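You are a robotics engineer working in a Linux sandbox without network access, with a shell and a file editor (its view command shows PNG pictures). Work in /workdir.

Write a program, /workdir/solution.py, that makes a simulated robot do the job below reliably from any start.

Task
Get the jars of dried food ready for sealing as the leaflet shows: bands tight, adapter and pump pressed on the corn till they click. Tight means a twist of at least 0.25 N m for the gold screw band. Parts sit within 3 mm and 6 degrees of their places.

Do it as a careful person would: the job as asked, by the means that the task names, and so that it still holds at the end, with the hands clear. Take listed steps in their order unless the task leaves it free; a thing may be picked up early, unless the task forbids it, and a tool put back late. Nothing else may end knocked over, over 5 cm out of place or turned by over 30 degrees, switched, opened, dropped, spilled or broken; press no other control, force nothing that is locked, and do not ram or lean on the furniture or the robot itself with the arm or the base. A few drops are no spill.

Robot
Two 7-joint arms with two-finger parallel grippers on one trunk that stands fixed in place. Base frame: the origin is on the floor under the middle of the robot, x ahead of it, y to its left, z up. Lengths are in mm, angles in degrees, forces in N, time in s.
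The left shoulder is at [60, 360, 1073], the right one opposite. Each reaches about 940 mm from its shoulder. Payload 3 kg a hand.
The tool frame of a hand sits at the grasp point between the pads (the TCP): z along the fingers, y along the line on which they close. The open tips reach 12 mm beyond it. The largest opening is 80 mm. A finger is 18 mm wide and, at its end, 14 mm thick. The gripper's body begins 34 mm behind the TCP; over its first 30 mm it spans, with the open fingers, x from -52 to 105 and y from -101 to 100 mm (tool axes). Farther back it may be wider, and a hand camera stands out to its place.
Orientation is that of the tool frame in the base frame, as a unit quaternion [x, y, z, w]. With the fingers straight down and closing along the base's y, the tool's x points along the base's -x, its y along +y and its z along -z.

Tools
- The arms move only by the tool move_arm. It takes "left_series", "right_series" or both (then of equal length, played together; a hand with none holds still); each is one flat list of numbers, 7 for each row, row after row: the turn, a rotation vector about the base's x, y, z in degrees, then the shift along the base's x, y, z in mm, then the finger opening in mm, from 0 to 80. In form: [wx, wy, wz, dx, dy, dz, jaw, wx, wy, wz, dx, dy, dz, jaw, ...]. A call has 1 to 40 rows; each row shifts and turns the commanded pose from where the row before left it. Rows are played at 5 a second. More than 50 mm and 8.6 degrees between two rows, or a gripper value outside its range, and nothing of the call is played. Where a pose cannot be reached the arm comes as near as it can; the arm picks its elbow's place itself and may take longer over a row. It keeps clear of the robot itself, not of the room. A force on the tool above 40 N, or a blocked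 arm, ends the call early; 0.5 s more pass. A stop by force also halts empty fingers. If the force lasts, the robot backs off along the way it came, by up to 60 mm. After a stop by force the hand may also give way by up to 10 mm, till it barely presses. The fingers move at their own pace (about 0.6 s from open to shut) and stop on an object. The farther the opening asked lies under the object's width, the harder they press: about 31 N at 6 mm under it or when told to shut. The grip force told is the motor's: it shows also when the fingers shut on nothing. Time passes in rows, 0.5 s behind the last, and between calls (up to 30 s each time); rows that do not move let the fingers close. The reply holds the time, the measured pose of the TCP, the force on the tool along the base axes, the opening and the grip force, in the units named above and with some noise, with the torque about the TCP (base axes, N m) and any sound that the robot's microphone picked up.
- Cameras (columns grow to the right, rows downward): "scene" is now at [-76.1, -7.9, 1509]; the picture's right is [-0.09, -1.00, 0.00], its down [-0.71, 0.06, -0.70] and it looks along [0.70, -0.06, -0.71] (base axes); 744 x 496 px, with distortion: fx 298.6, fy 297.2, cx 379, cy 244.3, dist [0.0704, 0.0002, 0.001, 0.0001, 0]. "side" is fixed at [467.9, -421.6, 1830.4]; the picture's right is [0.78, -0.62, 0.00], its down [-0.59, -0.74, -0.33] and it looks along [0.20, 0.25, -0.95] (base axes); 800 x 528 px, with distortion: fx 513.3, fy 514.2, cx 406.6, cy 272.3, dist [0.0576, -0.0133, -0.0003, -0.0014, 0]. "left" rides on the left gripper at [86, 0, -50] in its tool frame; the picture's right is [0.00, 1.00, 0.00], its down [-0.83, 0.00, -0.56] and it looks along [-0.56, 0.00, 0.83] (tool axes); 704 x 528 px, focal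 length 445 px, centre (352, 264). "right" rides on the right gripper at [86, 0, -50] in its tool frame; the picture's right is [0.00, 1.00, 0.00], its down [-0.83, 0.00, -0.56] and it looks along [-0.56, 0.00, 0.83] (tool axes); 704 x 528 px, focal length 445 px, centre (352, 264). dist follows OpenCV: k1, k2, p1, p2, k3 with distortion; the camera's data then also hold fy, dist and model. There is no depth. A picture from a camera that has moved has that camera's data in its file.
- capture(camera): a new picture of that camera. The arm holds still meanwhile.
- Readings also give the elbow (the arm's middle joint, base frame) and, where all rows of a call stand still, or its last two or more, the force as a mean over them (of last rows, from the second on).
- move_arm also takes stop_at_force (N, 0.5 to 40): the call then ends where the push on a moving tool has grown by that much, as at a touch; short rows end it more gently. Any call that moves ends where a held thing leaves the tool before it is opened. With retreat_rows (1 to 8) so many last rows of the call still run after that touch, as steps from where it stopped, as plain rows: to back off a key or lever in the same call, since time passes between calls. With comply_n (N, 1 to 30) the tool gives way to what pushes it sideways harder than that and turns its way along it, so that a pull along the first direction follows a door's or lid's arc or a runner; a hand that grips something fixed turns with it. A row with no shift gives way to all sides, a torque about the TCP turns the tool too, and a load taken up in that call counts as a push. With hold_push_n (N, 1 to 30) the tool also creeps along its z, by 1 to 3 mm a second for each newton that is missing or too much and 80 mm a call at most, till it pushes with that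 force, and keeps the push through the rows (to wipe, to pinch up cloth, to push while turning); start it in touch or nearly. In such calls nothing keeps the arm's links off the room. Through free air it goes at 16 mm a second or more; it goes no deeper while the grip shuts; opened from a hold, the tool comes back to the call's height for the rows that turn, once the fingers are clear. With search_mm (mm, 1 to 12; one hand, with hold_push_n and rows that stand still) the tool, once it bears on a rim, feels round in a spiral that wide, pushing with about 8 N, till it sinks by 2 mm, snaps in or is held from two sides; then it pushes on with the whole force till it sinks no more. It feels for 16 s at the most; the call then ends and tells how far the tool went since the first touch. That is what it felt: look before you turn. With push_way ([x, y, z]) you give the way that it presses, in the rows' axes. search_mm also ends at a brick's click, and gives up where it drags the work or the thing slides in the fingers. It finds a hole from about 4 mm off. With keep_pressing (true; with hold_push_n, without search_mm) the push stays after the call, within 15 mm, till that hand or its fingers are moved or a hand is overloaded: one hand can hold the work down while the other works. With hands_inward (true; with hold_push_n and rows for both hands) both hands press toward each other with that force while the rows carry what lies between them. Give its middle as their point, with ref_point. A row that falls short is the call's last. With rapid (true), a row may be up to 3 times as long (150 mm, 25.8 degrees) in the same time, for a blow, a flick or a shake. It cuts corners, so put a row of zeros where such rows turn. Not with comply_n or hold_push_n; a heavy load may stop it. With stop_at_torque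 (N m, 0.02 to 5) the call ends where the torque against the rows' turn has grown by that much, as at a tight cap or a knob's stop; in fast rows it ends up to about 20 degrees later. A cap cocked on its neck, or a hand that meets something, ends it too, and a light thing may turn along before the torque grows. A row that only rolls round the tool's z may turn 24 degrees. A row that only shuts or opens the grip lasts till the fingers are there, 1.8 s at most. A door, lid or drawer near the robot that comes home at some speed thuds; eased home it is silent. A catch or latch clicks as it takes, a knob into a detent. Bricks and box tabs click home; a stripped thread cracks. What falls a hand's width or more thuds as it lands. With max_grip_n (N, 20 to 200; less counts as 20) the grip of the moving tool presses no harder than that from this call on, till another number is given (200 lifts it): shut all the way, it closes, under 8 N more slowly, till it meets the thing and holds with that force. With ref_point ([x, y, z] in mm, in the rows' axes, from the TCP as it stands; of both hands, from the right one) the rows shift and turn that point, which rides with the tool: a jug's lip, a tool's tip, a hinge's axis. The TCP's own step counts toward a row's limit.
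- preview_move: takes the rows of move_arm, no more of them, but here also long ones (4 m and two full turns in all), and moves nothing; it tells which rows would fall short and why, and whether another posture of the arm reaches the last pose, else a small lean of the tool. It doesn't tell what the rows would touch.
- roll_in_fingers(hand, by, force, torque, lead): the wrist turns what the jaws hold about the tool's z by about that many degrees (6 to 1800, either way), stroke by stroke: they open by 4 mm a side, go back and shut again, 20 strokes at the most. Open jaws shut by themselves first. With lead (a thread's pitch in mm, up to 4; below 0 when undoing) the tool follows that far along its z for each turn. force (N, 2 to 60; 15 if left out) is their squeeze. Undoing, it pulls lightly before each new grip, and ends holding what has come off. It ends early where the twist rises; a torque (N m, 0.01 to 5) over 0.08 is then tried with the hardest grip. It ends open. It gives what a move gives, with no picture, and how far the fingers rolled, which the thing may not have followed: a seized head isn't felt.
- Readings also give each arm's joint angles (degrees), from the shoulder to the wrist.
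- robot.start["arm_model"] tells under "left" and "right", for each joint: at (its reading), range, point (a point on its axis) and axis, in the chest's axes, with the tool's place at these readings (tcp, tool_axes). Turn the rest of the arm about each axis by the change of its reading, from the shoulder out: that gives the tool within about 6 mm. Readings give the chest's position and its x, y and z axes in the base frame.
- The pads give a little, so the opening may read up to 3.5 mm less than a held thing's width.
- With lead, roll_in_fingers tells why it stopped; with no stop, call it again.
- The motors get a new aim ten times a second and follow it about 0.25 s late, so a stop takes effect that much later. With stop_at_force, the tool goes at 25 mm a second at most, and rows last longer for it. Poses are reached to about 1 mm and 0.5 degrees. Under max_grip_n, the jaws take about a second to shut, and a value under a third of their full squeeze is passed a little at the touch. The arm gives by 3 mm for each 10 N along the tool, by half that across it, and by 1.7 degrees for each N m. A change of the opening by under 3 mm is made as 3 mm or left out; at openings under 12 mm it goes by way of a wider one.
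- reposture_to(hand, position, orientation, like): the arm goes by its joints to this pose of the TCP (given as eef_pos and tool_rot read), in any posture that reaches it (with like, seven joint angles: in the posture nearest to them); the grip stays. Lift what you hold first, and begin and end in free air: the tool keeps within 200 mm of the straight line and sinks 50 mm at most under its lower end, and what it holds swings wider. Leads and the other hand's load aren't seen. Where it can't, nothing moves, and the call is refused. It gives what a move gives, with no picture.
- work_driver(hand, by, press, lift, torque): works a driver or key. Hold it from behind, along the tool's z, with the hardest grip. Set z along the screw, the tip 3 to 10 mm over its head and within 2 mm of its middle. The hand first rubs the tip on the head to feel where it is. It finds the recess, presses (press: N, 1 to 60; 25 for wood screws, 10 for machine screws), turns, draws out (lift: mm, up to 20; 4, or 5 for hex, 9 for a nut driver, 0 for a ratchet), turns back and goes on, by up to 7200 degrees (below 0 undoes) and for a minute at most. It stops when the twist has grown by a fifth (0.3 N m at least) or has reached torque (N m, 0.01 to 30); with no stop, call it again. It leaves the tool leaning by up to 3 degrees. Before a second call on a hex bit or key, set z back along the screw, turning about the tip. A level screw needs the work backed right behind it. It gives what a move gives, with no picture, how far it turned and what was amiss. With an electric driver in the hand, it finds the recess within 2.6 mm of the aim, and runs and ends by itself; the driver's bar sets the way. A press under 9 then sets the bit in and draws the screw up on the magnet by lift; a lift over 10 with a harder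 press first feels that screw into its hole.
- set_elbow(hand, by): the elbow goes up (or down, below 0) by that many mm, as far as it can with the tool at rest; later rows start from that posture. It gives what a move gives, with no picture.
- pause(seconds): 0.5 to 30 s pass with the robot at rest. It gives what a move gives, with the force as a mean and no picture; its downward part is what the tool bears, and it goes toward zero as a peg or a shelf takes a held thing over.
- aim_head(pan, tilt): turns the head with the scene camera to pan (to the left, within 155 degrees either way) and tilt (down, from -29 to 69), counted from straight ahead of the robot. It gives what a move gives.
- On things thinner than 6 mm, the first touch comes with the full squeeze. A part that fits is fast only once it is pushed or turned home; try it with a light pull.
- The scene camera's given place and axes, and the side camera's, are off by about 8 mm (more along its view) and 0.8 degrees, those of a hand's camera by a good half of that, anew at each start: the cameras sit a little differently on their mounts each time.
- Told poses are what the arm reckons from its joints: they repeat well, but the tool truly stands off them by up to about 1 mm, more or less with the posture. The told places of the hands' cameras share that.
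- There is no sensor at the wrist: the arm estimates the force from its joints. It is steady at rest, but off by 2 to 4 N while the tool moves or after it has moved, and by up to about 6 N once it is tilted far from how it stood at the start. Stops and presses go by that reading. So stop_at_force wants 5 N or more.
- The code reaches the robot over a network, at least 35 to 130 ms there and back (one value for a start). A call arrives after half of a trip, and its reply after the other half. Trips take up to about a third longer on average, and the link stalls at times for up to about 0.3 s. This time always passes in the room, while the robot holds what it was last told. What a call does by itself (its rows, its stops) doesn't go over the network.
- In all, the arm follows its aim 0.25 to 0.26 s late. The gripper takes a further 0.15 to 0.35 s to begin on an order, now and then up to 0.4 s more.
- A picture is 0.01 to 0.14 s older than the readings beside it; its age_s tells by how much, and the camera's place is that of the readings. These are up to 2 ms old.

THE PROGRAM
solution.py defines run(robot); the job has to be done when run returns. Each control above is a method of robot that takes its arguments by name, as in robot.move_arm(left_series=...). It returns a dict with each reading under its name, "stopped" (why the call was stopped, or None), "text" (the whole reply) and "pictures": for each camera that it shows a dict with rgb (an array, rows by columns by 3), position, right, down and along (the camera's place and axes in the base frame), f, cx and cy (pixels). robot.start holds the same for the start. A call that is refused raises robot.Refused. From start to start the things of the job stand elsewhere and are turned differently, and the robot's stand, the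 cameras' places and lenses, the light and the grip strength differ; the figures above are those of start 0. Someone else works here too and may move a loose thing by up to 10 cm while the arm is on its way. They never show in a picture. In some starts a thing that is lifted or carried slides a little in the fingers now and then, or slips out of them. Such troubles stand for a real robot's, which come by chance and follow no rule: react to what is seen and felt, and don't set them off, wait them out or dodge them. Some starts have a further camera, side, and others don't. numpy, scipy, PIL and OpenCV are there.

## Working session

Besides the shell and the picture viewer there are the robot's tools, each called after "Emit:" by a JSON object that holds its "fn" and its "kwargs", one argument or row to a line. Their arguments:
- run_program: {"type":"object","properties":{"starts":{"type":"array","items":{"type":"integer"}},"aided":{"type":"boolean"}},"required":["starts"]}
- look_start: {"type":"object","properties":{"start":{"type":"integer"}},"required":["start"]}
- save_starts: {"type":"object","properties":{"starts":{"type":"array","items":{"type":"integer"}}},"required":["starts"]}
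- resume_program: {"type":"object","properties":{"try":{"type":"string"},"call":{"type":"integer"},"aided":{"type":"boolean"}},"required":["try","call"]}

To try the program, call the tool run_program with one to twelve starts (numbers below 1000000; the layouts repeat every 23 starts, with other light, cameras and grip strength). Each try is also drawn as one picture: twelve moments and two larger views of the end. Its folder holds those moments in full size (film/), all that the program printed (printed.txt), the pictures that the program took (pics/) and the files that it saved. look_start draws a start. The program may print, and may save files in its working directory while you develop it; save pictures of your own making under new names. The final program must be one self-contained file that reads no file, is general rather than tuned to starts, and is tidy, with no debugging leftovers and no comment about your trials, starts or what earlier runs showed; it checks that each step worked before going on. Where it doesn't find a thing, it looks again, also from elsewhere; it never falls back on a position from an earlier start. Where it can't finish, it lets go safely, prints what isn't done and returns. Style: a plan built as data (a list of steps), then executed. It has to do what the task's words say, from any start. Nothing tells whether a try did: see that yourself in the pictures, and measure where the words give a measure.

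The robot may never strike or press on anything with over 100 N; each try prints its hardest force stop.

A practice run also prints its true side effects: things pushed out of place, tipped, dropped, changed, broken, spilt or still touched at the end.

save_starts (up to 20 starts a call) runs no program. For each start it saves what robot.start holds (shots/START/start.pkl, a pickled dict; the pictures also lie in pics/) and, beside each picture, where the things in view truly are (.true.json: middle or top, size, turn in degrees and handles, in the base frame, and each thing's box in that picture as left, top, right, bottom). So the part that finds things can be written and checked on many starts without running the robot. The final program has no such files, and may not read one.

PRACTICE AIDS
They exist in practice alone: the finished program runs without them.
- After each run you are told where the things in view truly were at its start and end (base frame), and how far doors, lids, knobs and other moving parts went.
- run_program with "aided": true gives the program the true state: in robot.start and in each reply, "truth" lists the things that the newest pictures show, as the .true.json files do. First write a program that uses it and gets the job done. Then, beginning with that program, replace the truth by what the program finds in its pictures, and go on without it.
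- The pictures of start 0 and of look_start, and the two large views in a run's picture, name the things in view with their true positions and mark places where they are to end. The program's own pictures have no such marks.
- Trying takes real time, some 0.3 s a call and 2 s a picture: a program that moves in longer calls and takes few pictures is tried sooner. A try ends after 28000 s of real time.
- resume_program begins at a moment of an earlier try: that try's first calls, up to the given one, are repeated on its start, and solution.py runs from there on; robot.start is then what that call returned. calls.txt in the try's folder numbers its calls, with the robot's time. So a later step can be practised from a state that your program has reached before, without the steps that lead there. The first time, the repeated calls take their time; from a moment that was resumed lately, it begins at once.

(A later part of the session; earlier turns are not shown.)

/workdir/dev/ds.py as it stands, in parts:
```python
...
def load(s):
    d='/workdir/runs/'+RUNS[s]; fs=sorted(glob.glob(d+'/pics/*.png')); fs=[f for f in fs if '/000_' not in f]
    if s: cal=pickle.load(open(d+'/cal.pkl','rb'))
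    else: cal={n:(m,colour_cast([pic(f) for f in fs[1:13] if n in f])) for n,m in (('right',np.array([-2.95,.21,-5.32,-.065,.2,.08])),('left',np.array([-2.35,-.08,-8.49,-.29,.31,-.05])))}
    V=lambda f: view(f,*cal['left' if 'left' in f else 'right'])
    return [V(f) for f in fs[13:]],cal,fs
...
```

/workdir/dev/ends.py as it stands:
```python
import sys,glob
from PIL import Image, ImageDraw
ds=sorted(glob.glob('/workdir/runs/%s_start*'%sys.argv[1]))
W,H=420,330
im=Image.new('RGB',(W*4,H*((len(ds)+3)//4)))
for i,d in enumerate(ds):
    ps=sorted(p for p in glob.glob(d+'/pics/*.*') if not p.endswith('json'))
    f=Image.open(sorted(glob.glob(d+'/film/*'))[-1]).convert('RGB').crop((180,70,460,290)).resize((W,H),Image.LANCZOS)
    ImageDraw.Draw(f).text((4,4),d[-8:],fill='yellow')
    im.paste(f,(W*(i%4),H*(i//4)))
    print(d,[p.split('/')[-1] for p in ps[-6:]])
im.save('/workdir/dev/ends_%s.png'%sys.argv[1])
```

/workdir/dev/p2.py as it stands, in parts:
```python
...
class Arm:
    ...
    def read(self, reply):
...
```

Emit:
{"fn": "run_program", "kwargs": {
  "starts": [123,124,125,126,127,128,129,130,131,132,133,141]
}}

```text
start 123: the program ran to its end; ended at 970 s after 452 calls; force stops 0; side effects: none; picture: runs/057_start123/film.png
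truly, at the start (base frame, mm): jar holder middle [693.0, -30.0, 758.0], turned -92.0 degrees; jar of dried corn middle [541.0, 185.0, 793.0], turned -90.0 degrees; oxygen absorber middle [526.0, 411.0, 752.0], turned -61.0 degrees; gold jar lid middle [521.0, -227.0, 758.0], turned -89.0 degrees; jar of dried peas middle [541.0, 285.0, 793.0], turned -90.0 degrees; oxygen absorber middle [617.0, 404.0, 752.0], turned -12.0 degrees; gold jar lid middle [522.0, -327.0, 758.0], turned -89.0 degrees; jar of dried carrots middle [645.0, 185.0, 793.0], turned -90.0 degrees; oxygen absorber middle [676.0, 370.0, 752.0], turned 167.0 degrees; gold jar lid middle [625.0, -226.0, 758.0], turned -89.0 degrees; jar of dried beets middle [645.0, 285.0, 793.0], turned -90.0 degrees; oxygen absorber middle [771.0, 380.0, 752.0], turned -63.0 degrees; gold jar lid middle [626.0, -326.0, 758.0], turned -89.0 degrees; gold screw band middle [523.0, -427.0, 753.0], turned -89.0 degrees; gold screw band middle [627.0, -426.0, 753.0], turned -89.0 degrees; gold screw band middle [715.0, -387.0, 753.0], turned -83.0 degrees
truly, at the end (base frame, mm): jar holder middle [598.0, 0.0, 758.0], turned -93.0 degrees; jar of dried corn middle [541.0, -54.0, 808.0], turned -139.0 degrees; oxygen absorber middle [655.0, -61.0, 835.0], turned -39.0 degrees; gold jar lid middle [655.0, -62.0, 857.0], turned -116.0 degrees; jar of dried peas middle [548.0, 61.0, 808.0], turned -144.0 degrees; oxygen absorber middle [542.0, -54.0, 835.0], turned 29.0 degrees; gold jar lid middle [542.0, -54.0, 857.0], turned -68.0 degrees; jar of dried carrots middle [663.0, 53.0, 808.0], turned -93.0 degrees; oxygen absorber middle [548.0, 61.0, 835.0], turned 147.0 degrees; gold jar lid middle [663.0, 52.0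, 857.0], turned 167.0 degrees; jar of dried beets middle [654.0, -62.0, 808.0], turned -106.0 degrees; oxygen absorber middle [663.0, 53.0, 835.0], turned -135.0 degrees; gold jar lid middle [548.0, 61.0, 857.0], turned -24.0 degrees; gold screw band middle [654.0, -62.0, 852.0], turned -21.0 degrees; gold screw band middle [663.0, 53.0, 852.0], turned -47.0 degrees; gold screw band middle [548.0, 61.0, 852.0], turned 78.0 degrees
bring the holder within reach: the fingers met something on their way in
The jars are ready for sealing.

start 124: the program ran to its end; ended at 819 s after 396 calls; force stops 0; side effects: none; picture: runs/057_start124/film.png
truly, at the start (base frame, mm): jar holder middle [729.0, 35.0, 758.0], turned -100.0 degrees; jar of dried corn middle [604.0, 238.0, 793.0], turned -89.0 degrees; oxygen absorber middle [596.0, 462.0, 752.0], turned 77.0 degrees; gold jar lid middle [574.0, -177.0, 758.0], turned -88.0 degrees; jar of dried peas middle [614.0, 339.0, 793.0], turned -98.0 degrees; oxygen absorber middle [665.0, 428.0, 752.0], turned 136.0 degrees; gold jar lid middle [577.0, -277.0, 758.0], turned -88.0 degrees; jar of dried carrots middle [708.0, 240.0, 793.0], turned -89.0 degrees; oxygen absorber middle [737.0, 475.0, 752.0], turned 97.0 degrees; gold jar lid middle [678.0, -173.0, 758.0], turned -88.0 degrees; jar of dried beets middle [705.0, 340.0, 793.0], turned -89.0 degrees; oxygen absorber middle [829.0, 431.0, 752.0], turned 153.0 degrees; gold jar lid middle [681.0, -273.0, 758.0], turned -88.0 degrees; gold screw band middle [581.0, -377.0, 753.0], turned -88.0 degrees; gold screw band middle [685.0, -373.0, 753.0], turned -88.0 degrees; gold screw band middle [783.0, -310.0, 753.0], turned -46.0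 degrees
truly, at the end (base frame, mm): jar holder middle [645.0, 28.0, 758.0], turned -99.0 degrees; jar of dried corn middle [581.0, -19.0, 808.0], turned -129.0 degrees; oxygen absorber middle [582.0, -19.0, 835.0], turned 109.0 degrees; gold jar lid middle [694.0, -38.0, 857.0], turned 153.0 degrees; jar of dried peas middle [601.0, 94.0, 808.0], turned -155.0 degrees; oxygen absorber middle [602.0, 93.0, 835.0], turned 89.0 degrees; gold jar lid middle [582.0, -19.0, 857.0], turned -88.0 degrees; jar of dried carrots middle [714.0, 74.0, 808.0], turned -107.0 degrees; oxygen absorber middle [713.0, 74.0, 835.0], turned 112.0 degrees; gold jar lid middle [714.0, 74.0, 857.0], turned -23.0 degrees; jar of dried beets middle [694.0, -38.0, 808.0], turned -126.0 degrees; oxygen absorber middle [694.0, -39.0, 835.0], turned 105.0 degrees; gold jar lid middle [601.0, 94.0, 857.0], turned -38.0 degrees; gold screw band middle [694.0, -38.0, 852.0], turned -121.0 degrees; gold screw band middle [714.0, 74.0, 852.0], turned 38.0 degrees; gold screw band middle [601.0, 94.0, 852.0], turned 100.0 degrees
stand the carrots in the holder: the carrots slipped out of the fingers
The jars are ready for sealing.

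start 125: the program ran to its end; ended at 863 s after 420 calls; force stops 0; side effects: none; picture: runs/057_start125/film.png
truly, at the start (base frame, mm): jar holder middle [765.0, -158.0, 758.0], turned -89.0 degrees; jar of dried corn middle [643.0, 39.0, 793.0], turned -88.0 degrees; oxygen absorber middle [594.0, 263.0, 752.0], turned -60.0 degrees; gold jar lid middle [634.0, -361.0, 758.0], turned -93.0 degrees; jar of dried peas middle [639.0, 139.0, 793.0], turned -88.0 degrees; oxygen absorber middle [694.0, 247.0, 752.0], turned -88.0 degrees; gold jar lid middle [629.0, -461.0, 758.0], turned -93.0 degrees; jar of dried carrots middle [747.0, 44.0, 793.0], turned -88.0 degrees; oxygen absorber middle [781.0, 276.0, 752.0], turned -103.0 degrees; gold jar lid middle [738.0, -366.0, 758.0], turned -93.0 degrees; jar of dried beets middle [743.0, 144.0, 793.0], turned -88.0 degrees; oxygen absorber middle [869.0, 187.0, 752.0], turned -59.0 degrees; gold jar lid middle [733.0, -466.0, 758.0], turned -93.0 degrees; gold screw band middle [624.0, -560.0, 753.0], turned -93.0 degrees; gold screw band middle [728.0, -566.0, 753.0], turned -93.0 degrees; gold screw band middle [832.0, -571.0, 753.0], turned -93.0 degrees
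truly, at the end (base frame, mm): jar holder middle [647.0, -143.0, 758.0], turned -90.0 degrees; jar of dried corn middle [592.0, -201.0, 808.0], turned -77.0 degrees; oxygen absorber middle [707.0, -200.0, 835.0], turned 155.0 degrees; gold jar lid middle [707.0, -200.0, 857.0], turned -117.0 degrees; jar of dried peas middle [593.0, -86.0, 808.0], turned -154.0 degrees; gold jar lid middle [592.0, -201.0, 857.0], turned -73.0 degrees; jar of dried carrots middle [708.0, -85.0, 808.0], turned 175.0 degrees; oxygen absorber middle [592.0, -201.0, 835.0], turned -142.0 degrees; gold jar lid middle [708.0, -85.0, 857.0], turned -166.0 degrees; jar of dried beets middle [707.0, -200.0, 808.0], turned 100.0 degrees; oxygen absorber middle [712.0, -83.0, 835.0], turned -177.0 degrees; gold jar lid middle [593.0, -86.0, 857.0], turned -109.0 degrees; gold screw band middle [708.0, -85.0, 852.0], turned -25.0 degrees; gold screw band middle [593.0, -86.0, 852.0], turned -46.0 degrees; gold screw band middle [707.0, -200.0, 852.0], turned -40.0 degrees; teal jar adapter middle [592.0, -201.0, 866.0], turned 62.0 degrees
screw a band on the beets: the band is not to be seen where it was
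The jars are ready for sealing.

start 126: the program ran to its end; ended at 811 s after 405 calls; force stops 0; side effects: none; picture: runs/057_start126/film.png
truly, at the start (base frame, mm): jar holder middle [685.0, -70.0, 758.0], turned -84.0 degrees; jar of dried corn middle [591.0, 135.0, 793.0], turned -90.0 degrees; oxygen absorber middle [559.0, 356.0, 752.0], turned 108.0 degrees; gold jar lid middle [602.0, -279.0, 758.0], turned -89.0 degrees; jar of dried peas middle [591.0, 235.0, 793.0], turned -90.0 degrees; oxygen absorber middle [620.0, 361.0, 752.0], turned 87.0 degrees; gold jar lid middle [604.0, -379.0, 758.0], turned -89.0 degrees; jar of dried carrots middle [695.0, 135.0, 793.0], turned -90.0 degrees; oxygen absorber middle [762.0, 343.0, 752.0], turned -163.0 degrees; gold jar lid middle [706.0, -276.0, 758.0], turned -89.0 degrees; jar of dried beets middle [695.0, 235.0, 793.0], turned -90.0 degrees; oxygen absorber middle [812.0, 273.0, 752.0], turned -8.0 degrees; gold jar lid middle [708.0, -376.0, 758.0], turned -89.0 degrees; gold screw band middle [607.0, -479.0, 753.0], turned -89.0 degrees; gold screw band middle [711.0, -476.0, 753.0], turned -89.0 degrees; gold screw band middle [815.0, -473.0, 753.0], turned -89.0 degrees
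truly, at the end (base frame, mm): jar holder middle [685.0, -70.0, 758.0], turned -84.0 degrees; jar of dried corn middle [636.0, -133.0, 808.0], turned -141.0 degrees; oxygen absorber middle [751.0, -121.0, 835.0], turned -75.0 degrees; gold jar lid middle [750.0, -121.0, 857.0], turned 164.0 degrees; jar of dried peas middle [626.0, -19.0, 808.0], turned -147.0 degrees; oxygen absorber middle [741.0, -8.0, 835.0], turned 99.0 degrees; gold jar lid middle [740.0, -7.0, 857.0], turned -108.0 degrees; jar of dried carrots middle [740.0, -7.0, 808.0], turned 161.0 degrees; oxygen absorber middle [636.0, -133.0, 835.0], turned -162.0 degrees; gold jar lid middle [636.0, -133.0, 857.0], turned -109.0 degrees; jar of dried beets middle [750.0, -121.0, 808.0], turned 98.0 degrees; oxygen absorber middle [627.0, -19.0, 835.0], turned -83.0 degrees; gold jar lid middle [626.0, -19.0, 857.0], turned -116.0 degrees; gold screw band middle [750.0, -121.0, 852.0], turned 75.0 degrees; gold screw band middle [626.0, -19.0, 852.0], turned -41.0 degrees; gold screw band middle [740.0, -7.0, 852.0], turned 58.0 degrees
stand the corn in the holder: the corn slipped out of the fingers
The jars are ready for sealing.

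start 127: the program ran to its end; ended at 876 s after 432 calls; force stops 0; side effects: none; picture: runs/057_start127/film.png
truly, at the start (base frame, mm): jar holder middle [757.0, -74.0, 758.0], turned -177.0 degrees; jar of dried corn middle [592.0, 140.0, 793.0], turned -91.0 degrees; oxygen absorber middle [568.0, 320.0, 752.0], turned -123.0 degrees; gold jar lid middle [593.0, -268.0, 758.0], turned -91.0 degrees; jar of dried peas middle [593.0, 240.0, 793.0], turned -91.0 degrees; oxygen absorber middle [654.0, 344.0, 752.0], turned -91.0 degrees; gold jar lid middle [590.0, -368.0, 758.0], turned -91.0 degrees; jar of dried carrots middle [696.0, 138.0, 793.0], turned -91.0 degrees; oxygen absorber middle [716.0, 359.0, 752.0], turned -13.0 degrees; gold jar lid middle [697.0, -271.0, 758.0], turned -91.0 degrees; jar of dried beets middle [697.0, 238.0, 793.0], turned -91.0 degrees; oxygen absorber middle [784.0, 254.0, 752.0], turned -96.0 degrees; gold jar lid middle [694.0, -371.0, 758.0], turned -91.0 degrees; gold screw band middle [588.0, -468.0, 753.0], turned -91.0 degrees; gold screw band middle [692.0, -471.0, 753.0], turned -91.0 degrees; gold screw band middle [809.0, -395.0, 753.0], turned -20.0 degrees
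truly, at the end (base frame, mm): jar holder middle [704.0, -61.0, 758.0], turned -178.0 degrees; jar of dried corn middle [645.0, -9.0, 808.0], turned -110.0 degrees; oxygen absorber middle [644.0, -9.0, 835.0], turned -164.0 degrees; gold jar lid middle [649.0, -124.0, 857.0], turned -115.0 degrees; jar of dried peas middle [761.0, -4.0, 808.0], turned 162.0 degrees; oxygen absorber middle [764.0, -119.0, 835.0], turned 150.0 degrees; gold jar lid middle [645.0, -10.0, 857.0], turned -71.0 degrees; jar of dried carrots middle [763.0, -119.0, 808.0], turned -69.0 degrees; oxygen absorber middle [649.0, -124.0, 835.0], turned 10.0 degrees; gold jar lid middle [763.0, -119.0, 857.0], turned -179.0 degrees; jar of dried beets middle [648.0, -123.0, 808.0], turned 178.0 degrees; oxygen absorber middle [760.0, 0.0, 835.0], turned -104.0 degrees; gold jar lid middle [761.0, -4.0, 857.0], turned -20.0 degrees; gold screw band middle [648.0, -123.0, 852.0], turned -27.0 degrees; gold screw band middle [761.0, -4.0, 852.0], turned 55.0 degrees; gold screw band middle [763.0, -119.0, 852.0], turned 126.0 degrees
The jars are ready for sealing.

start 128: the program ran to its end; ended at 890 s after 436 calls; force stops 0; side effects: none; picture: runs/057_start128/film.png
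truly, at the start (base frame, mm): jar holder middle [817.0, -123.0, 758.0], turned -90.0 degrees; jar of dried corn middle [641.0, 85.0, 793.0], turned -90.0 degrees; oxygen absorber middle [605.0, 307.0, 752.0], turned -130.0 degrees; gold jar lid middle [636.0, -309.0, 758.0], turned -92.0 degrees; jar of dried peas middle [641.0, 185.0, 793.0], turned -90.0 degrees; oxygen absorber middle [703.0, 263.0, 752.0], turned -11.0 degrees; gold jar lid middle [632.0, -408.0, 758.0], turned -92.0 degrees; jar of dried carrots middle [745.0, 85.0, 793.0], turned -90.0 degrees; oxygen absorber middle [771.0, 263.0, 752.0], turned 20.0 degrees; gold jar lid middle [740.0, -312.0, 758.0], turned -92.0 degrees; jar of dried beets middle [745.0, 185.0, 793.0], turned -90.0 degrees; oxygen absorber middle [858.0, 220.0, 752.0], turned -162.0 degrees; gold jar lid middle [736.0, -412.0, 758.0], turned -92.0 degrees; gold screw band middle [628.0, -508.0, 753.0], turned -92.0 degrees; gold screw band middle [728.0, -502.0, 753.0], turned 74.0 degrees; gold screw band middle [836.0, -516.0, 753.0], turned -92.0 degrees
truly, at the end (base frame, mm): jar holder middle [686.0, -96.0, 758.0], turned -90.0 degrees; jar of dried corn middle [630.0, -153.0, 808.0], turned -171.0 degrees; oxygen absorber middle [745.0, -154.0, 835.0], turned 46.0 degrees; gold jar lid middle [744.0, -153.0, 857.0], turned -126.0 degrees; jar of dried peas middle [632.0, -38.0, 808.0], turned -142.0 degrees; oxygen absorber middle [630.0, -152.0, 835.0], turned 8.0 degrees; gold jar lid middle [630.0, -152.0, 857.0], turned -72.0 degrees; jar of dried carrots middle [747.0, -39.0, 808.0], turned 172.0 degrees; oxygen absorber middle [631.0, -38.0, 835.0], turned -21.0 degrees; gold jar lid middle [747.0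, -39.0, 857.0], turned -143.0 degrees; jar of dried beets middle [745.0, -154.0, 808.0], turned 86.0 degrees; oxygen absorber middle [747.0, -39.0, 835.0], turned 170.0 degrees; gold jar lid middle [632.0, -38.0, 857.0], turned -113.0 degrees; gold screw band middle [747.0, -39.0, 852.0], turned 55.0 degrees; gold screw band middle [632.0, -38.0, 852.0], turned 137.0 degrees; gold screw band middle [745.0, -154.0, 852.0], turned -31.0 degrees
stand the peas in the holder: the peas is not to be seen where it was
The jars are ready for sealing.

start 129: the program ran to its end; ended at 777 s after 394 calls; force stops 0; side effects: none; picture: runs/057_start129/film.png
truly, at the start (base frame, mm): jar holder middle [740.0, -66.0, 758.0], turned -176.0 degrees; jar of dried corn middle [604.0, 143.0, 793.0], turned -91.0 degrees; oxygen absorber middle [587.0, 333.0, 752.0], turned -173.0 degrees; gold jar lid middle [595.0, -266.0, 758.0], turned -89.0 degrees; jar of dried peas middle [605.0, 243.0, 793.0], turned -91.0 degrees; oxygen absorber middle [665.0, 366.0, 752.0], turned -67.0 degrees; gold jar lid middle [596.0, -366.0, 758.0], turned -89.0 degrees; jar of dried carrots middle [708.0, 142.0, 793.0], turned -91.0 degrees; oxygen absorber middle [736.0, 346.0, 752.0], turned -91.0 degrees; gold jar lid middle [699.0, -265.0, 758.0], turned -89.0 degrees; jar of dried beets middle [709.0, 242.0, 793.0], turned -91.0 degrees; oxygen absorber middle [815.0, 285.0, 752.0], turned -127.0 degrees; gold jar lid middle [700.0, -365.0, 758.0], turned -89.0 degrees; gold screw band middle [598.0, -466.0, 753.0], turned -89.0 degrees; gold screw band middle [702.0, -465.0, 753.0], turned -89.0 degrees; gold screw band middle [826.0, -410.0, 753.0],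 turned 58.0 degrees
truly, at the end (base frame, mm): jar holder middle [706.0, -61.0, 758.0], turned -177.0 degrees; jar of dried corn middle [645.0, -11.0, 808.0], turned -110.0 degrees; oxygen absorber middle [645.0, -11.0, 835.0], turned 156.0 degrees; gold jar lid middle [653.0, -125.0, 857.0], turned -114.0 degrees; jar of dried peas middle [760.0, -4.0, 808.0], turned 160.0 degrees; oxygen absorber middle [767.0, -118.0, 835.0], turned 139.0 degrees; gold jar lid middle [645.0, -11.0, 857.0], turned -68.0 degrees; jar of dried carrots middle [766.0, -118.0, 808.0], turned 115.0 degrees; oxygen absorber middle [761.0, -4.0, 835.0], turned -75.0 degrees; gold jar lid middle [766.0, -118.0, 857.0], turned -127.0 degrees; jar of dried beets middle [653.0, -125.0, 808.0], turned 164.0 degrees; oxygen absorber middle [653.0, -125.0, 835.0], turned 177.0 degrees; gold jar lid middle [760.0, -4.0, 857.0], turned -22.0 degrees; gold screw band middle [653.0, -125.0, 852.0], turned -40.0 degrees; gold screw band middle [766.0, -118.0, 852.0], turned -40.0 degrees; gold screw band middle [760.0, -4.0, 852.0], turned -97.0 degrees
The jars are ready for sealing.

start 130: the program ran to its end; ended at 830 s after 394 calls; force stops 0; side effects: none; picture: runs/057_start130/film.png
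truly, at the start (base frame, mm): jar holder middle [740.0, -67.0, 758.0], turned -94.0 degrees; jar of dried corn middle [591.0, 135.0, 793.0], turned -90.0 degrees; oxygen absorber middle [580.0, 340.0, 752.0], turned -90.0 degrees; gold jar lid middle [598.0, -262.0, 758.0], turned -92.0 degrees; jar of dried peas middle [569.0, 263.0, 793.0], turned -105.0 degrees; oxygen absorber middle [656.0, 366.0, 752.0], turned -149.0 degrees; gold jar lid middle [595.0, -362.0, 758.0], turned -92.0 degrees; jar of dried carrots middle [695.0, 135.0, 793.0], turned -90.0 degrees; oxygen absorber middle [756.0, 356.0, 752.0], turned -39.0 degrees; gold jar lid middle [702.0, -266.0, 758.0], turned -92.0 degrees; jar of dried beets middle [694.0, 274.0, 793.0], turned 170.0 degrees; oxygen absorber middle [821.0, 334.0, 752.0], turned -172.0 degrees; gold jar lid middle [699.0, -366.0, 758.0], turned -92.0 degrees; gold screw band middle [591.0, -462.0, 753.0], turned -92.0 degrees; gold screw band middle [695.0, -465.0, 753.0], turned -92.0 degrees; gold screw band middle [817.0, -395.0, 753.0], turned 66.0 degrees
truly, at the end (base frame, mm): jar holder middle [660.0, -82.0, 758.0], turned -94.0 degrees; jar of dried corn middle [600.0, -135.0, 808.0], turned -151.0 degrees; oxygen absorber middle [599.0, -134.0, 835.0], turned -83.0 degrees; gold jar lid middle [715.0, -144.0, 857.0], turned -122.0 degrees; jar of dried peas middle [611.0, -19.0, 808.0], turned -158.0 degrees; gold jar lid middle [600.0, -135.0, 857.0], turned -83.0 degrees; jar of dried carrots middle [725.0, -30.0, 808.0], turned 130.0 degrees; oxygen absorber middle [611.0, -19.0, 835.0], turned -13.0 degrees; gold jar lid middle [725.0, -30.0, 857.0], turned 149.0 degrees; jar of dried beets middle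 [715.0, -144.0, 808.0], turned -20.0 degrees; oxygen absorber middle [725.0, -29.0, 835.0], turned 89.0 degrees; gold jar lid middle [611.0, -19.0, 857.0], turned -117.0 degrees; gold screw band middle [715.0, -144.0, 852.0], turned -37.0 degrees; gold screw band middle [611.0, -19.0, 852.0], turned -42.0 degrees; gold screw band middle [725.0, -30.0, 852.0], turned 170.0 degrees; teal jar adapter middle [600.0, -135.0, 866.0], turned -93.0 degrees
bring the holder within reach: the fingers met something on their way in
The jars are ready for sealing.

start 131: the program ran to its end; ended at 848 s after 424 calls; force stops 0; side effects: none; picture: runs/057_start131/film.png
truly, at the start (base frame, mm): jar holder middle [775.0, -177.0, 758.0], turned -95.0 degrees; jar of dried corn middle [654.0, 38.0, 793.0], turned -86.0 degrees; oxygen absorber middle [622.0, 210.0, 752.0], turned -28.0 degrees; gold jar lid middle [641.0, -375.0, 758.0], turned -90.0 degrees; jar of dried peas middle [647.0, 138.0, 793.0], turned -86.0 degrees; oxygen absorber middle [664.0, 271.0, 752.0], turned -173.0 degrees; gold jar lid middle [641.0, -475.0, 758.0], turned -90.0 degrees; jar of dried carrots middle [757.0, 45.0, 793.0], turned -86.0 degrees; oxygen absorber middle [768.0, 251.0, 752.0], turned -86.0 degrees; gold jar lid middle [745.0, -375.0, 758.0], turned -90.0 degrees; jar of dried beets middle [754.0, 174.0, 793.0], turned 180.0 degrees; oxygen absorber middle [864.0, 259.0, 752.0], turned 154.0 degrees; gold jar lid middle [745.0, -475.0, 758.0], turned -90.0 degrees; gold screw band middle [641.0, -575.0, 753.0], turned -90.0 degrees; gold screw band middle [745.0, -575.0, 753.0], turned -90.0 degrees; gold screw band middle [835.0, -523.0, 753.0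], turned -170.0 degrees
truly, at the end (base frame, mm): jar holder middle [643.0, -151.0, 758.0], turned -95.0 degrees; jar of dried corn middle [583.0, -204.0, 808.0], turned -76.0 degrees; oxygen absorber middle [573.0, -207.0, 835.0], turned -76.0 degrees; gold jar lid middle [697.0, -213.0, 857.0], turned -143.0 degrees; jar of dried peas middle [594.0, -89.0, 808.0], turned -66.0 degrees; oxygen absorber middle [708.0, -100.0, 835.0], turned -159.0 degrees; gold jar lid middle [583.0, -205.0, 857.0], turned -79.0 degrees; jar of dried carrots middle [708.0, -99.0, 808.0], turned 168.0 degrees; oxygen absorber middle [593.0, -88.0, 835.0], turned -76.0 degrees; gold jar lid middle [708.0, -100.0, 857.0], turned 173.0 degrees; jar of dried beets middle [697.0, -213.0, 808.0], turned -24.0 degrees; oxygen absorber middle [698.0, -214.0, 835.0], turned 84.0 degrees; gold jar lid middle [594.0, -89.0, 857.0], turned -100.0 degrees; gold screw band middle [697.0, -213.0, 852.0], turned -60.0 degrees; gold screw band middle [594.0, -89.0, 852.0], turned -46.0 degrees; gold screw band middle [708.0, -99.0, 852.0], turned -102.0 degrees
The jars are ready for sealing.

start 132: the program ran to its end; ended at 928 s after 437 calls; force stops 0; side effects: none; picture: runs/057_start132/film.png
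truly, at the start (base frame, mm): jar holder middle [620.0, -68.0, 758.0], turned -176.0 degrees; jar of dried corn middle [591.0, 135.0, 793.0], turned -90.0 degrees; oxygen absorber middle [576.0, 312.0, 752.0], turned 160.0 degrees; gold jar lid middle [602.0, -277.0, 758.0], turned -87.0 degrees; jar of dried peas middle [605.0, 229.0, 793.0], turned -6.0 degrees; oxygen absorber middle [634.0, 317.0, 752.0], turned 99.0 degrees; gold jar lid middle [608.0, -377.0, 758.0], turned -87.0 degrees; jar of dried carrots middle [695.0, 135.0, 793.0], turned -90.0 degrees; oxygen absorber middle [776.0, 281.0, 752.0], turned -176.0 degrees; gold jar lid middle [706.0, -271.0, 758.0], turned -87.0 degrees; jar of dried beets middle [695.0, 235.0, 793.0], turned -90.0 degrees; oxygen absorber middle [837.0, 338.0, 752.0], turned -155.0 degrees; gold jar lid middle [711.0, -371.0, 758.0], turned -87.0 degrees; gold screw band middle [613.0, -476.0, 753.0], turned -87.0 degrees; gold screw band middle [717.0, -470.0, 753.0], turned -87.0 degrees; gold screw band middle [826.0, -384.0, 753.0], turned -132.0 degrees
truly, at the end (base frame, mm): jar holder middle [620.0, -68.0, 758.0], turned -176.0 degrees; jar of dried corn middle [558.0, -18.0, 808.0], turned -110.0 degrees; oxygen absorber middle [558.0, -18.0, 835.0], turned 121.0 degrees; gold jar lid middle [566.0, -133.0, 857.0], turned 174.0 degrees; jar of dried peas middle [674.0, -11.0, 808.0], turned 40.0 degrees; oxygen absorber middle [681.0, -124.0, 835.0], turned 111.0 degrees; gold jar lid middle [558.0, -18.0, 857.0], turned -77.0 degrees; jar of dried carrots middle [681.0, -124.0, 808.0], turned 91.0 degrees; oxygen absorber middle [673.0, -10.0, 835.0], turned -142.0 degrees; gold jar lid middle [680.0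, -124.0, 857.0], turned -176.0 degrees; jar of dried beets middle [566.0, -133.0, 808.0], turned 180.0 degrees; oxygen absorber middle [566.0, -132.0, 835.0], turned 55.0 degrees; gold jar lid middle [673.0, -11.0, 857.0], turned -112.0 degrees; gold screw band middle [681.0, -124.0, 852.0], turned 77.0 degrees; gold screw band middle [674.0, -11.0, 852.0], turned -37.0 degrees; gold screw band middle [566.0, -133.0, 852.0], turned 3.0 degrees
The jars are ready for sealing.

start 133: the program ran to its end; ended at 948 s after 451 calls; force stops 0; side effects: none; picture: runs/057_start133/film.png
truly, at the start (base frame, mm): jar holder middle [767.0, -92.0, 758.0], turned -90.0 degrees; jar of dried corn middle [664.0, 116.0, 793.0], turned -78.0 degrees; oxygen absorber middle [618.0, 330.0, 752.0], turned 168.0 degrees; gold jar lid middle [641.0, -275.0, 758.0], turned -90.0 degrees; jar of dried peas middle [631.0, 209.0, 793.0], turned -166.0 degrees; oxygen absorber middle [679.0, 329.0, 752.0], turned -78.0 degrees; gold jar lid middle [641.0, -375.0, 758.0], turned -90.0 degrees; jar of dried carrots middle [766.0, 137.0, 793.0], turned -78.0 degrees; oxygen absorber middle [752.0, 367.0, 752.0], turned -23.0 degrees; gold jar lid middle [745.0, -275.0, 758.0], turned -90.0 degrees; jar of dried beets middle [745.0, 235.0, 793.0], turned -78.0 degrees; oxygen absorber middle [832.0, 301.0, 752.0], turned -67.0 degrees; gold jar lid middle [745.0, -375.0, 758.0], turned -90.0 degrees; gold screw band middle [641.0, -475.0, 753.0], turned -90.0 degrees; gold screw band middle [745.0, -475.0, 753.0], turned -90.0 degrees; gold screw band middle [840.0, -426.0, 753.0], turned 173.0 degrees
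truly, at the end (base frame, mm): jar holder middle [695.0, -80.0, 758.0], turned -90.0 degrees; jar of dried corn middle [641.0, -138.0, 808.0], turned -48.0 degrees; oxygen absorber middle [756.0, -23.0, 835.0], turned -178.0 degrees; gold jar lid middle [754.0, -138.0, 857.0], turned -139.0 degrees; jar of dried peas middle [642.0, -22.0, 808.0], turned 127.0 degrees; oxygen absorber middle [641.0, -139.0, 835.0], turned -79.0 degrees; gold jar lid middle [642.0, -139.0, 857.0], turned -69.0 degrees; jar of dried carrots middle [757.0, -24.0, 808.0], turned 166.0 degrees; oxygen absorber middle [755.0, -138.0, 835.0], turned 147.0 degrees; gold jar lid middle [756.0, -24.0, 857.0], turned -104.0 degrees; jar of dried beets middle [754.0, -138.0, 808.0], turned 72.0 degrees; oxygen absorber middle [643.0, -23.0, 835.0], turned -112.0 degrees; gold jar lid middle [642.0, -22.0, 857.0], turned -107.0 degrees; gold screw band middle [754.0, -138.0, 852.0], turned -55.0 degrees; gold screw band middle [757.0, -24.0, 852.0], turned 39.0 degrees; gold screw band middle [642.0, -22.0, 852.0], turned -119.0 degrees
The jars are ready for sealing.

start 141: the program ran to its end; ended at 848 s after 408 calls; force stops 0; side effects: none; picture: runs/057_start141/film.png
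truly, at the start (base frame, mm): jar holder middle [709.0, -174.0, 758.0], turned -84.0 degrees; jar of dried corn middle [591.0, 35.0, 793.0], turned -90.0 degrees; oxygen absorber middle [510.0, 120.0, 748.0], turned -62.0 degrees; gold jar lid middle [592.0, -371.0, 758.0], turned -92.0 degrees; jar of dried peas middle [591.0, 135.0, 793.0], turned -90.0 degrees; oxygen absorber middle [579.0, 224.0, 752.0], turned -93.0 degrees; gold jar lid middle [589.0, -471.0, 758.0], turned -92.0 degrees; jar of dried carrots middle [695.0, 35.0, 793.0], turned -90.0 degrees; oxygen absorber middle [720.0, 240.0, 752.0], turned -90.0 degrees; gold jar lid middle [696.0, -374.0, 758.0], turned -92.0 degrees; jar of dried beets middle [695.0, 135.0, 793.0], turned -90.0 degrees; oxygen absorber middle [820.0, 221.0, 752.0], turned 60.0 degrees; gold jar lid middle [693.0, -474.0, 758.0], turned -92.0 degrees; gold screw band middle [587.0, -571.0, 753.0], turned -92.0 degrees; gold screw band middle [690.0, -574.0, 753.0], turned -92.0 degrees; gold screw band middle [804.0, -533.0, 753.0], turned -167.0 degrees
truly, at the end (base frame, mm): jar holder middle [630.0, -161.0, 758.0], turned -84.0 degrees; jar of dried corn middle [582.0, -224.0, 808.0], turned 78.0 degrees; oxygen absorber middle [696.0, -212.0, 835.0], turned 53.0 degrees; gold jar lid middle [696.0, -212.0, 857.0], turned 162.0 degrees; jar of dried peas middle [571.0, -110.0, 808.0], turned -156.0 degrees; oxygen absorber middle [582.0, -224.0, 835.0], turned 153.0 degrees; gold jar lid middle [582.0, -225.0, 857.0], turned -74.0 degrees; jar of dried carrots middle [685.0, -99.0, 808.0], turned 149.0 degrees; oxygen absorber middle [571.0, -110.0, 835.0], turned -155.0 degrees; gold jar lid middle [685.0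, -99.0, 857.0], turned 147.0 degrees; jar of dried beets middle [695.0, -212.0, 808.0], turned 83.0 degrees; oxygen absorber middle [685.0, -98.0, 835.0], turned -22.0 degrees; gold jar lid middle [571.0, -110.0, 857.0], turned -109.0 degrees; gold screw band middle [695.0, -212.0, 852.0], turned -32.0 degrees; gold screw band middle [685.0, -99.0, 852.0], turned -68.0 degrees; gold screw band middle [571.0, -110.0, 852.0], turned -68.0 degrees
The jars are ready for sealing.
```

```bash
cd /workdir; python dev/ends.py 057 > /dev/null
```

```text
(no output)
```

View /workdir/dev/ends_057.png

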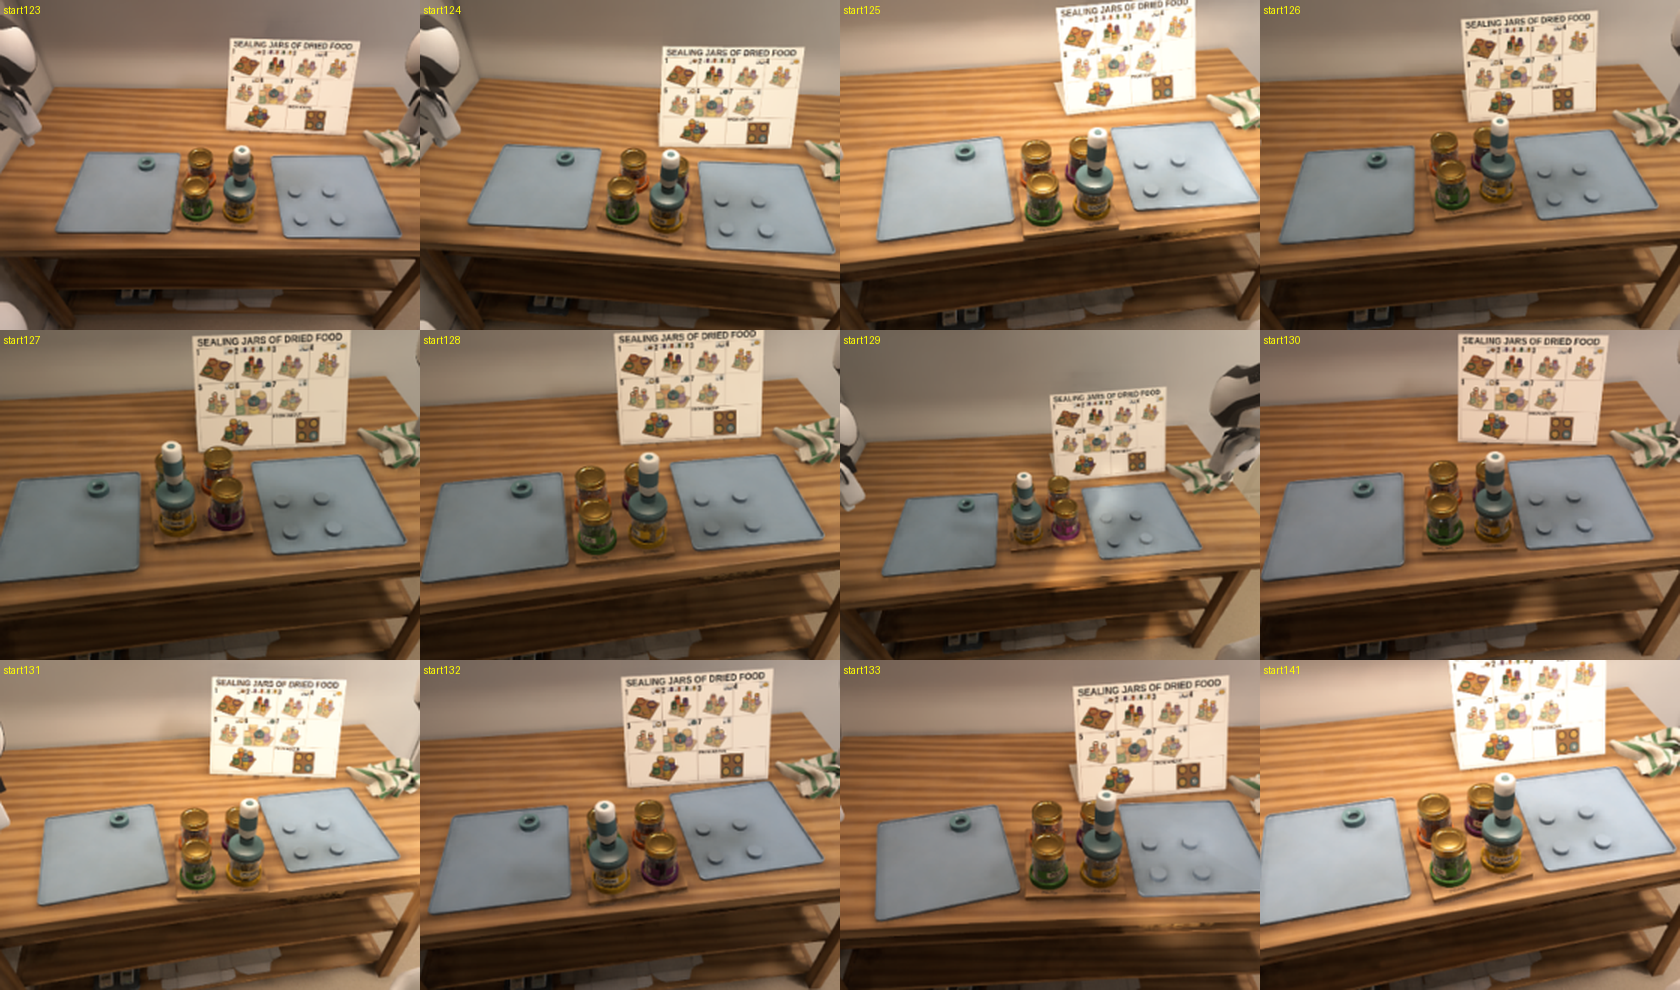

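```bash
cd /workdir; cat > dev/cl.py <<'E'
import sys,glob,json
def show(run,lo,hi):
    calls=[l.split() for l in open(f'/workdir/runs/{run}/calls.txt') if l[0].isdigit()]
    ps=sorted(glob.glob(f'/workdir/runs/{run}/pics/*t.json')); caps=[c for c in calls if c[3]=='capture']; ps=ps[len(ps)-len(caps):]
    P={c[0]:p for c,p in zip(caps,ps)}; t=0; out=''
    for c in calls:
        if lo<=int(c[0])<=hi:
            if c[3]=='capture':
                j=json.load(open(P[c[0]])); p=[j['position'][i]+150*j['along'][i] for i in range(3)]
                out+=f'\n#{c[0]} {P[c[0]].split("/")[-1][:5]} sees {p[0]:.0f},{p[1]:.0f} z{j["position"][2]:.0f}:'
            else: out+=f' {float(c[1])-t:.1f}'
        t=float(c[1])
    print(run,out)
show(sys.argv[1],int(sys.argv[2]),int(sys.argv[3]))
E
python dev/cl.py 057_start131 355 424; python dev/cl.py 057_start125 265 325;  python dev/cl.py 057_start127 245 310; cat dev/dr.py dev/ad.py; ls dev/x*.py
```

```text
057_start131  1.3
#356 400_r sees 697,-215 z981: 4.9 3.6 1.9 0.9 8.6 1.0 1.4 1.4
#365 410_r sees 698,-213 z974: 4.7 4.3 2.5 1.0 3.7 1.6 1.8 1.4 1.4 3.6 1.9 1.0 4.5 1.6 1.8 1.4 1.9 1.0 1.5 1.2 3.5
#387 433_r sees 853,-401 z892: 3.8 1.7 1.0 3.6
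#392 438_r sees 606,-167 z1007: 2.0 1.1 2.2 1.4 1.4 1.4
#399 445_r sees 582,-207 z988: 11.8 3.8
#402 449_l sees 885,197 z880: 3.6 1.9 1.0 3.8 1.6 1.1 1.4 9.9
#411 458_l sees 691,115 z907: 3.6 1.9 1.0 7.4
#416 464_l sees 583,-252 z958: 1.3 1.2 2.2 1.6 2.0 1.4
#423 471_l sees 581,-208 z981: 4.1
057_start125 
#265 304_r sees 590,-86 z978: 5.2 3.6 2.0 1.0 8.7 1.0 1.4 1.5
#274 313_r sees 590,-84 z973: 4.8 3.6 1.8 1.0 3.9 1.6 1.5 1.4 1.4 1.1 1.5 1.1 6.5
#288 328_r sees 623,-563 z874: 3.7 1.8 1.0 4.9
#293 334_r sees 719,-73 z984: 1.8 1.4 1.0 1.3 1.0 1.3 1.1 1.0
#302 343_r sees 706,-88 z918: 1.4
#304 345_r sees 703,-92 z926: 1.7 1.5
#307 348_r sees 707,-85 z990: 5.2 3.7 1.9 1.0 8.7 1.0 1.5 1.4
#316 358_r sees 706,-84 z973: 4.8 3.8 2.0 1.0 3.8 1.7 1.8 1.5 1.4
057_start127  3.6 1.8 0.9 2.7
#249 286_r sees 657,-118 z981: 1.8 1.8 1.1 1.4
#254 291_r sees 650,-124 z979: 5.1
#256 294_r sees 692,-470 z874: 3.6 1.9 0.9 4.6
#261 299_r sees 747,9 z983: 1.7 1.2
#264 302_r sees 761,-4 z919: 1.4 1.4
#267 305_r sees 762,-4 z983: 2.8 3.6 1.8 1.0 8.5 1.0 1.7 1.4
#276 315_r sees 757,1 z966: 4.7 3.6 1.8 0.9 3.8 1.5 2.0 1.4 1.3 0.9 1.8 0.9 5.8
#290 330_r sees 808,-394 z874: 3.6 1.8 1.0 3.8
#295 335_r sees 779,-106 z983: 1.7 1.1
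#298 338_r sees 765,-120 z918: 1.6 1.5
#301 342_r sees 765,-120 z982: 4.7 3.5 1.7 0.9 8.6 0.9 1.2 1.3
#310 351_r sees 765,-118 z971:
import json,sys,re,glob,numpy as np,collections
stat=collections.defaultdict(list)
for run in sorted(sum([glob.glob(f'/workdir/runs/{p}*') for p in sys.argv[1:]],[])):
    L=[json.loads(l) for l in open(run+'/looks.jsonl')]; S=[json.loads(l) for l in open(run+'/steps.jsonl')]
    calls={int(m.group(1)):l for l in open(run+'/log.txt') for m in [re.match(r' #(\d+) ',l)] if m}; last={}
    for d in L:
        for j in d['truth']:
            if 'dried' not in j['name']: continue
            for a in d['truth']:
                e=np.array(a['centre'])-j['centre']; k=j['name'][13:]
                if 'absorber' in a['name'] and np.hypot(*e[:2])<20 and e[2]<40:
                    e=complex(*e[:2])*np.exp(-1j*np.radians(j['yaw']))
                    if k in last:
                        n0,e0=last[k]; acts=[]
                        for n in range(n0,d['n']):
                            t=[s['title'] for s in S if s['call']<n][-1]; c=calls.get(n,'')
                            if 'absorber' in t or not (k in t or (k=='corn' and 'pump' in t)): continue
                            w=t.split()[2]
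                            m=re.search(r'hold_push_n=(\d+)',c)
                            if m: acts.append(w+'P'+m.group(1))
                            elif 'force=6' in c and 'TOUCH' in c: acts.append(w+'T')
                        key=' '.join(f'{a}x{min(c,3)}' for a,c in collections.Counter(acts).items())
                        if key: stat[key].append((abs(e-e0),run.split('/')[-1].replace('_start','_')+'#%d'%d['n']))
                    last[k]=(d['n'],e)
for k,v in sorted(stat.items()): print(k,len(v),'rms %.1f'%np.sqrt(np.mean([x[0]**2 for x in v])),*['%.1f:%s'%x for x in sorted(v)[::-1][:7] if x[0]>1.9])
import glob,json,sys,numpy as np,re
for f in sorted(glob.glob('/workdir/runs/0*/looks.jsonl')):
    run=f.split('/')[-2]
    if run<sys.argv[1]: continue
    st={d['title']:d['call'] for d in map(json.loads,open(f.replace('looks','steps')))}
    a=st.get('press the adapter on the corn'); p=st.get('press the pump into the adapter')
    if not a or not p: continue
    tr=[]
    for d in map(json.loads,open(f)):
        T=d['truth'] or []; j=[t for t in T if t['name'].endswith('dried corn')]
        ab=[t for t in T if j and 'absorber' in t['name'] and np.hypot(*np.subtract(t['centre'],j[0]['centre'])[:2])<20]
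        if ab: tr.append((d['n'],complex(*np.subtract(ab[0]['centre'],j[0]['centre'])[:2])))
    g=lambda n:[v for k,v in tr if k<=n][-1]
    L=open(f.replace('looks.jsonl','log.txt')).read()
    sa=L[L.index('== press the adapter'):L.index('== press the pump')]; sp=L[L.index('== press the pump'):].split('== push')[0]
    sp=sp[sp.rfind(' load '):]
    try: print(run,'ad %.1f'%abs(g(p)-g(a)),'pr',sa.count('force=6'),re.findall(r'push_n=(\d+)',sa),'| pump %.1f'%abs(g(9999)-g(p)),'pr',sp.count('force=6'),re.findall(r'push_n=(\d+)',sp),'| end %.1f'%abs(g(9999)))
    except Exception as e: pass
dev/x1.py
dev/x2.py
dev/x3.py
dev/x4.py
dev/x5.py
dev/x6.py
dev/x7.py
dev/x8.py
dev/x9.py
```

```bash
cd /workdir; python dev/ad.py 041 > /tmp/ad.txt; echo adapter $(awk '{print $3}' /tmp/ad.txt | sort -n | tr '\n' ' '); echo pump $(sed 's/.*| pump //' /tmp/ad.txt | awk '{print $1}' | sort -n | tr '\n' ' '); python dev/dr.py 041 042 043 045 046 048 050 056; cat dev/x9.py; tail -1 runs/056_start66/looks.jsonl | python -c "
import json,sys; d=json.loads(sys.stdin.read()); print(d['truth'][:3])"; awk '/== press the adapter/,/== press the pump/' runs/056_start66/log.txt | tail -14 | cut -c1-170
```

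```text
adapter 0.0 0.0 0.0 0.0 0.0 0.0 0.0 0.0 1.0 1.0 1.0 1.0 1.0 1.0 1.0 1.0 1.0 1.0 1.0 1.0 1.0 1.0 1.0 1.0 1.0 1.0 1.0 1.0 1.4 1.4 1.4 1.4 1.4 1.4 1.4 1.4 1.4 2.0 2.0 2.0 2.2 2.2 2.2 2.2 3.0 4.1
pump 0.0 0.0 0.0 0.0 0.0 0.0 0.0 0.0 0.0 0.0 0.0 0.0 0.0 0.0 0.0 0.0 0.0 0.0 0.0 1.0 1.0 1.0 1.0 1.0 1.0 1.0 1.0 1.0 1.0 1.0 1.0 1.0 1.0 1.0 1.0 1.0 1.0 1.0 1.0 1.4 1.4 1.4 1.4 1.4 1.4 2.0
adapterP20x1 4 rms 1.7 2.3:056_54#375 2.0:050_30#361
adapterP20x1 adapterP25x1 42 rms 1.4 4.1:048_32#406 3.0:043_20#381 2.2:056_49#400 2.2:041_13#427 2.0:043_21#363
bandP24x1 128 rms 0.9 2.3:043_21#349 2.3:043_20#334 1.9:043_20#301
bandP24x2 9 rms 0.7
bandP24x3 1 rms 0.4
bandP8x1 140 rms 0.8 2.2:041_11#285 2.0:056_49#336
bandTx1 22 rms 0.4
bandTx2 6 rms 0.7
bandTx3 28 rms 0.8 2.2:042_21#767 2.2:042_21#687
lidTx1 151 rms 0.6
pumpP12x1 1 rms 0.0
pumpP20x1 23 rms 1.0 2.0:048_31#418
pumpP20x1 pumpP25x1 16 rms 0.8
pumpTx1 20 rms 0.0
pumpTx1 pumpP12x1 10 rms 0.0
pumpTx1 pumpP20x1 1 rms 1.4
pumpTx1 pumpP20x1 pumpP25x1 1 rms 1.0
pumpTx3 1 rms 0.0
pumpTx3 pumpP20x1 pumpP25x1 2 rms 0.7

ATTEMPTS=2
def note(food):
    T=SPY.r.capture(camera='right').get('truth') or []
    j=[t for t in T if t['name'].endswith('dried '+food)][0]
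    o={t['name'].split()[-1][:3]:np.subtract(t['centre'],j['centre']) for t in T if t is not j and apart(t['centre'],j['centre'])<35}
    return complex(*o['abs'][:2]),o.get('lid')
def experiment(job):
    food='corn'; probe=Arm.probe; S={'e':None,'n':0}; rng=np.random.default_rng()
    def pr(a,goal,*r):
        S['n']+=1
        if S['e'] is not None: goal=goal.shifted(S['e']); S['e']=None
        probe(a,goal,*r)
    Arm.probe=pr; last=note(food)[0]
    for d in (3,5,5,6,8,15):
        S['e']=d*heading(rng.uniform(0,360)); S['n']=0; log('TRIAL',d)
        try: job.lay_lid(food); t=''
        except Trouble as e: t=str(e)
        b,lid=note(food); print(d,'n%d'%S['n'],t,'lid',None if lid is None else '%.0f'%np.hypot(*lid[:2]),'a%.0f'%abs(b-last),end=' | '); last=b
    Arm.probe=probe
def traced(job):
    play=Arm.play; S={'l':note('corn')[0]}
    def pl(a,poses,**k):
        r=play(a,poses,**k)
        if apart(a.pose.position,job.scene.seat('corn').foot)<10:
            b=note('corn')[0]; print('%s%.0f:%.0f'%('P' if 'hold_push_n' in k else 'z',a.pose.position[2],abs(b-S['l'])),end=' '); S['l']=b
        return r
    Arm.play=pl; job.press_on('adapter','corn'); Arm.play=play
PLAN[5:]=[s for s in PLAN[5:13] if 'corn' in s.title]+[Step('lay a lid on the corn',experiment),Step('press the adapter',traced)]
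[{'name': 'jar holder', 'centre': [674.0, -119.0, 758.0], 'size': [224.0, 230.0, 37.0], 'yaw': -7.0, 'tilt': 0}, {'name': 'jar of dried corn', 'centre': [723.0, -181.0, 808.0], 'size': [73.0, 73.0, 98.0], 'yaw': -118.0, 'tilt': 0}, {'name': 'oxygen absorber', 'centre': [625.0, -52.0, 835.0], 'size': [36.0, 36.0, 16.0], 'yaw': -120.0, 'tilt': 0}]
   load [-1.7  0.   5.2] pitch 0.6 adapter [ 741.3 -148.5  948.5] tilt 0.5@-129 e0.98 c0.98 
   sight lid [ 723.3 -180.9  857.2] tilt 0.0@-69 e0.95 c1.00 err [0.3 0.1 0.2] moved [0.1 0.1 0. ]
   sight lid [ 723.3 -180.9  857.2] tilt 0.0@-69 e0.95 c1.00 err [0.3 0.1 0.2] moved [0.1 0.1 0. ]
 #367 763s r move5 [ 722.5 -182.1  914.9] F [ 1  1 -1] Tz 0.06 w 32.8 j3 -3 ey -287 
 #368 764s r move3 stop_at_force=6 [ 722.9 -182.2  901.6] F [0 0 2] Tz 0.11 w 32.8 j3 -3 ey -287 
 #369 766s r move8 hold_push_n=20 [ 722.5 -182.3  893.7] F [ 0 -1 19] Tz 0.04 w 32.8 j3 -3 ey -286 
 #370 767s r move4 [ 722.7 -182.3  893.7] F [-1 -1  5] Tz 0.02 w 32.8 j3 -3 ey -287 
 #371 770s r move8 hold_push_n=25 [ 722.7 -182.   889. ] F [ 1  0 25] Tz -0.02 w 32.8 j3 -3 ey -286  heard: snap
 #372 771s r move5 [ 722.7 -182.1  889.1] F [3 2 4] Tz -0.05 w 32.8 j3 -3 ey -286 
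 #373 773s r move2 [ 722.7 -182.   889. ] F [1 0 0] Tz 0.02 w 51.7 j3 -3 ey -286 
 #374 775s r move4 [ 721.6 -182.2  951. ] F [ 1  0 -1] Tz 0.13 w 51.7 j3 -3 ey -293 
 #375 LOOK right
   sight adapter [ 724.1 -180.3  864.7] tilt 0.0@-115 e0.90 c1.00  moved [0.8 0.6 0. ]
== press the pump into the adapter (call 375)
```

```bash
cd /workdir; cat > dev/peek.py <<'E'
import numpy as np
def run(robot):
    T={}
    for c in ('right','scene'):
        for t in robot.capture(camera=c).get('truth') or []: T[t['name'],tuple(t['centre'])]=t
    for j in T.values():
        for a in T.values():
            e=np.subtract(a['centre'],j['centre'])
            if 'dried' in j['name'] and 'absorber' in a['name'] and np.hypot(*e[:2])<20: print('OFFSET',j['name'][13:],e[:2],'yaw',j['yaw'],a['yaw'],end='; ')
E
cp dev/peek.py solution.py
```

```text
(no output)
```

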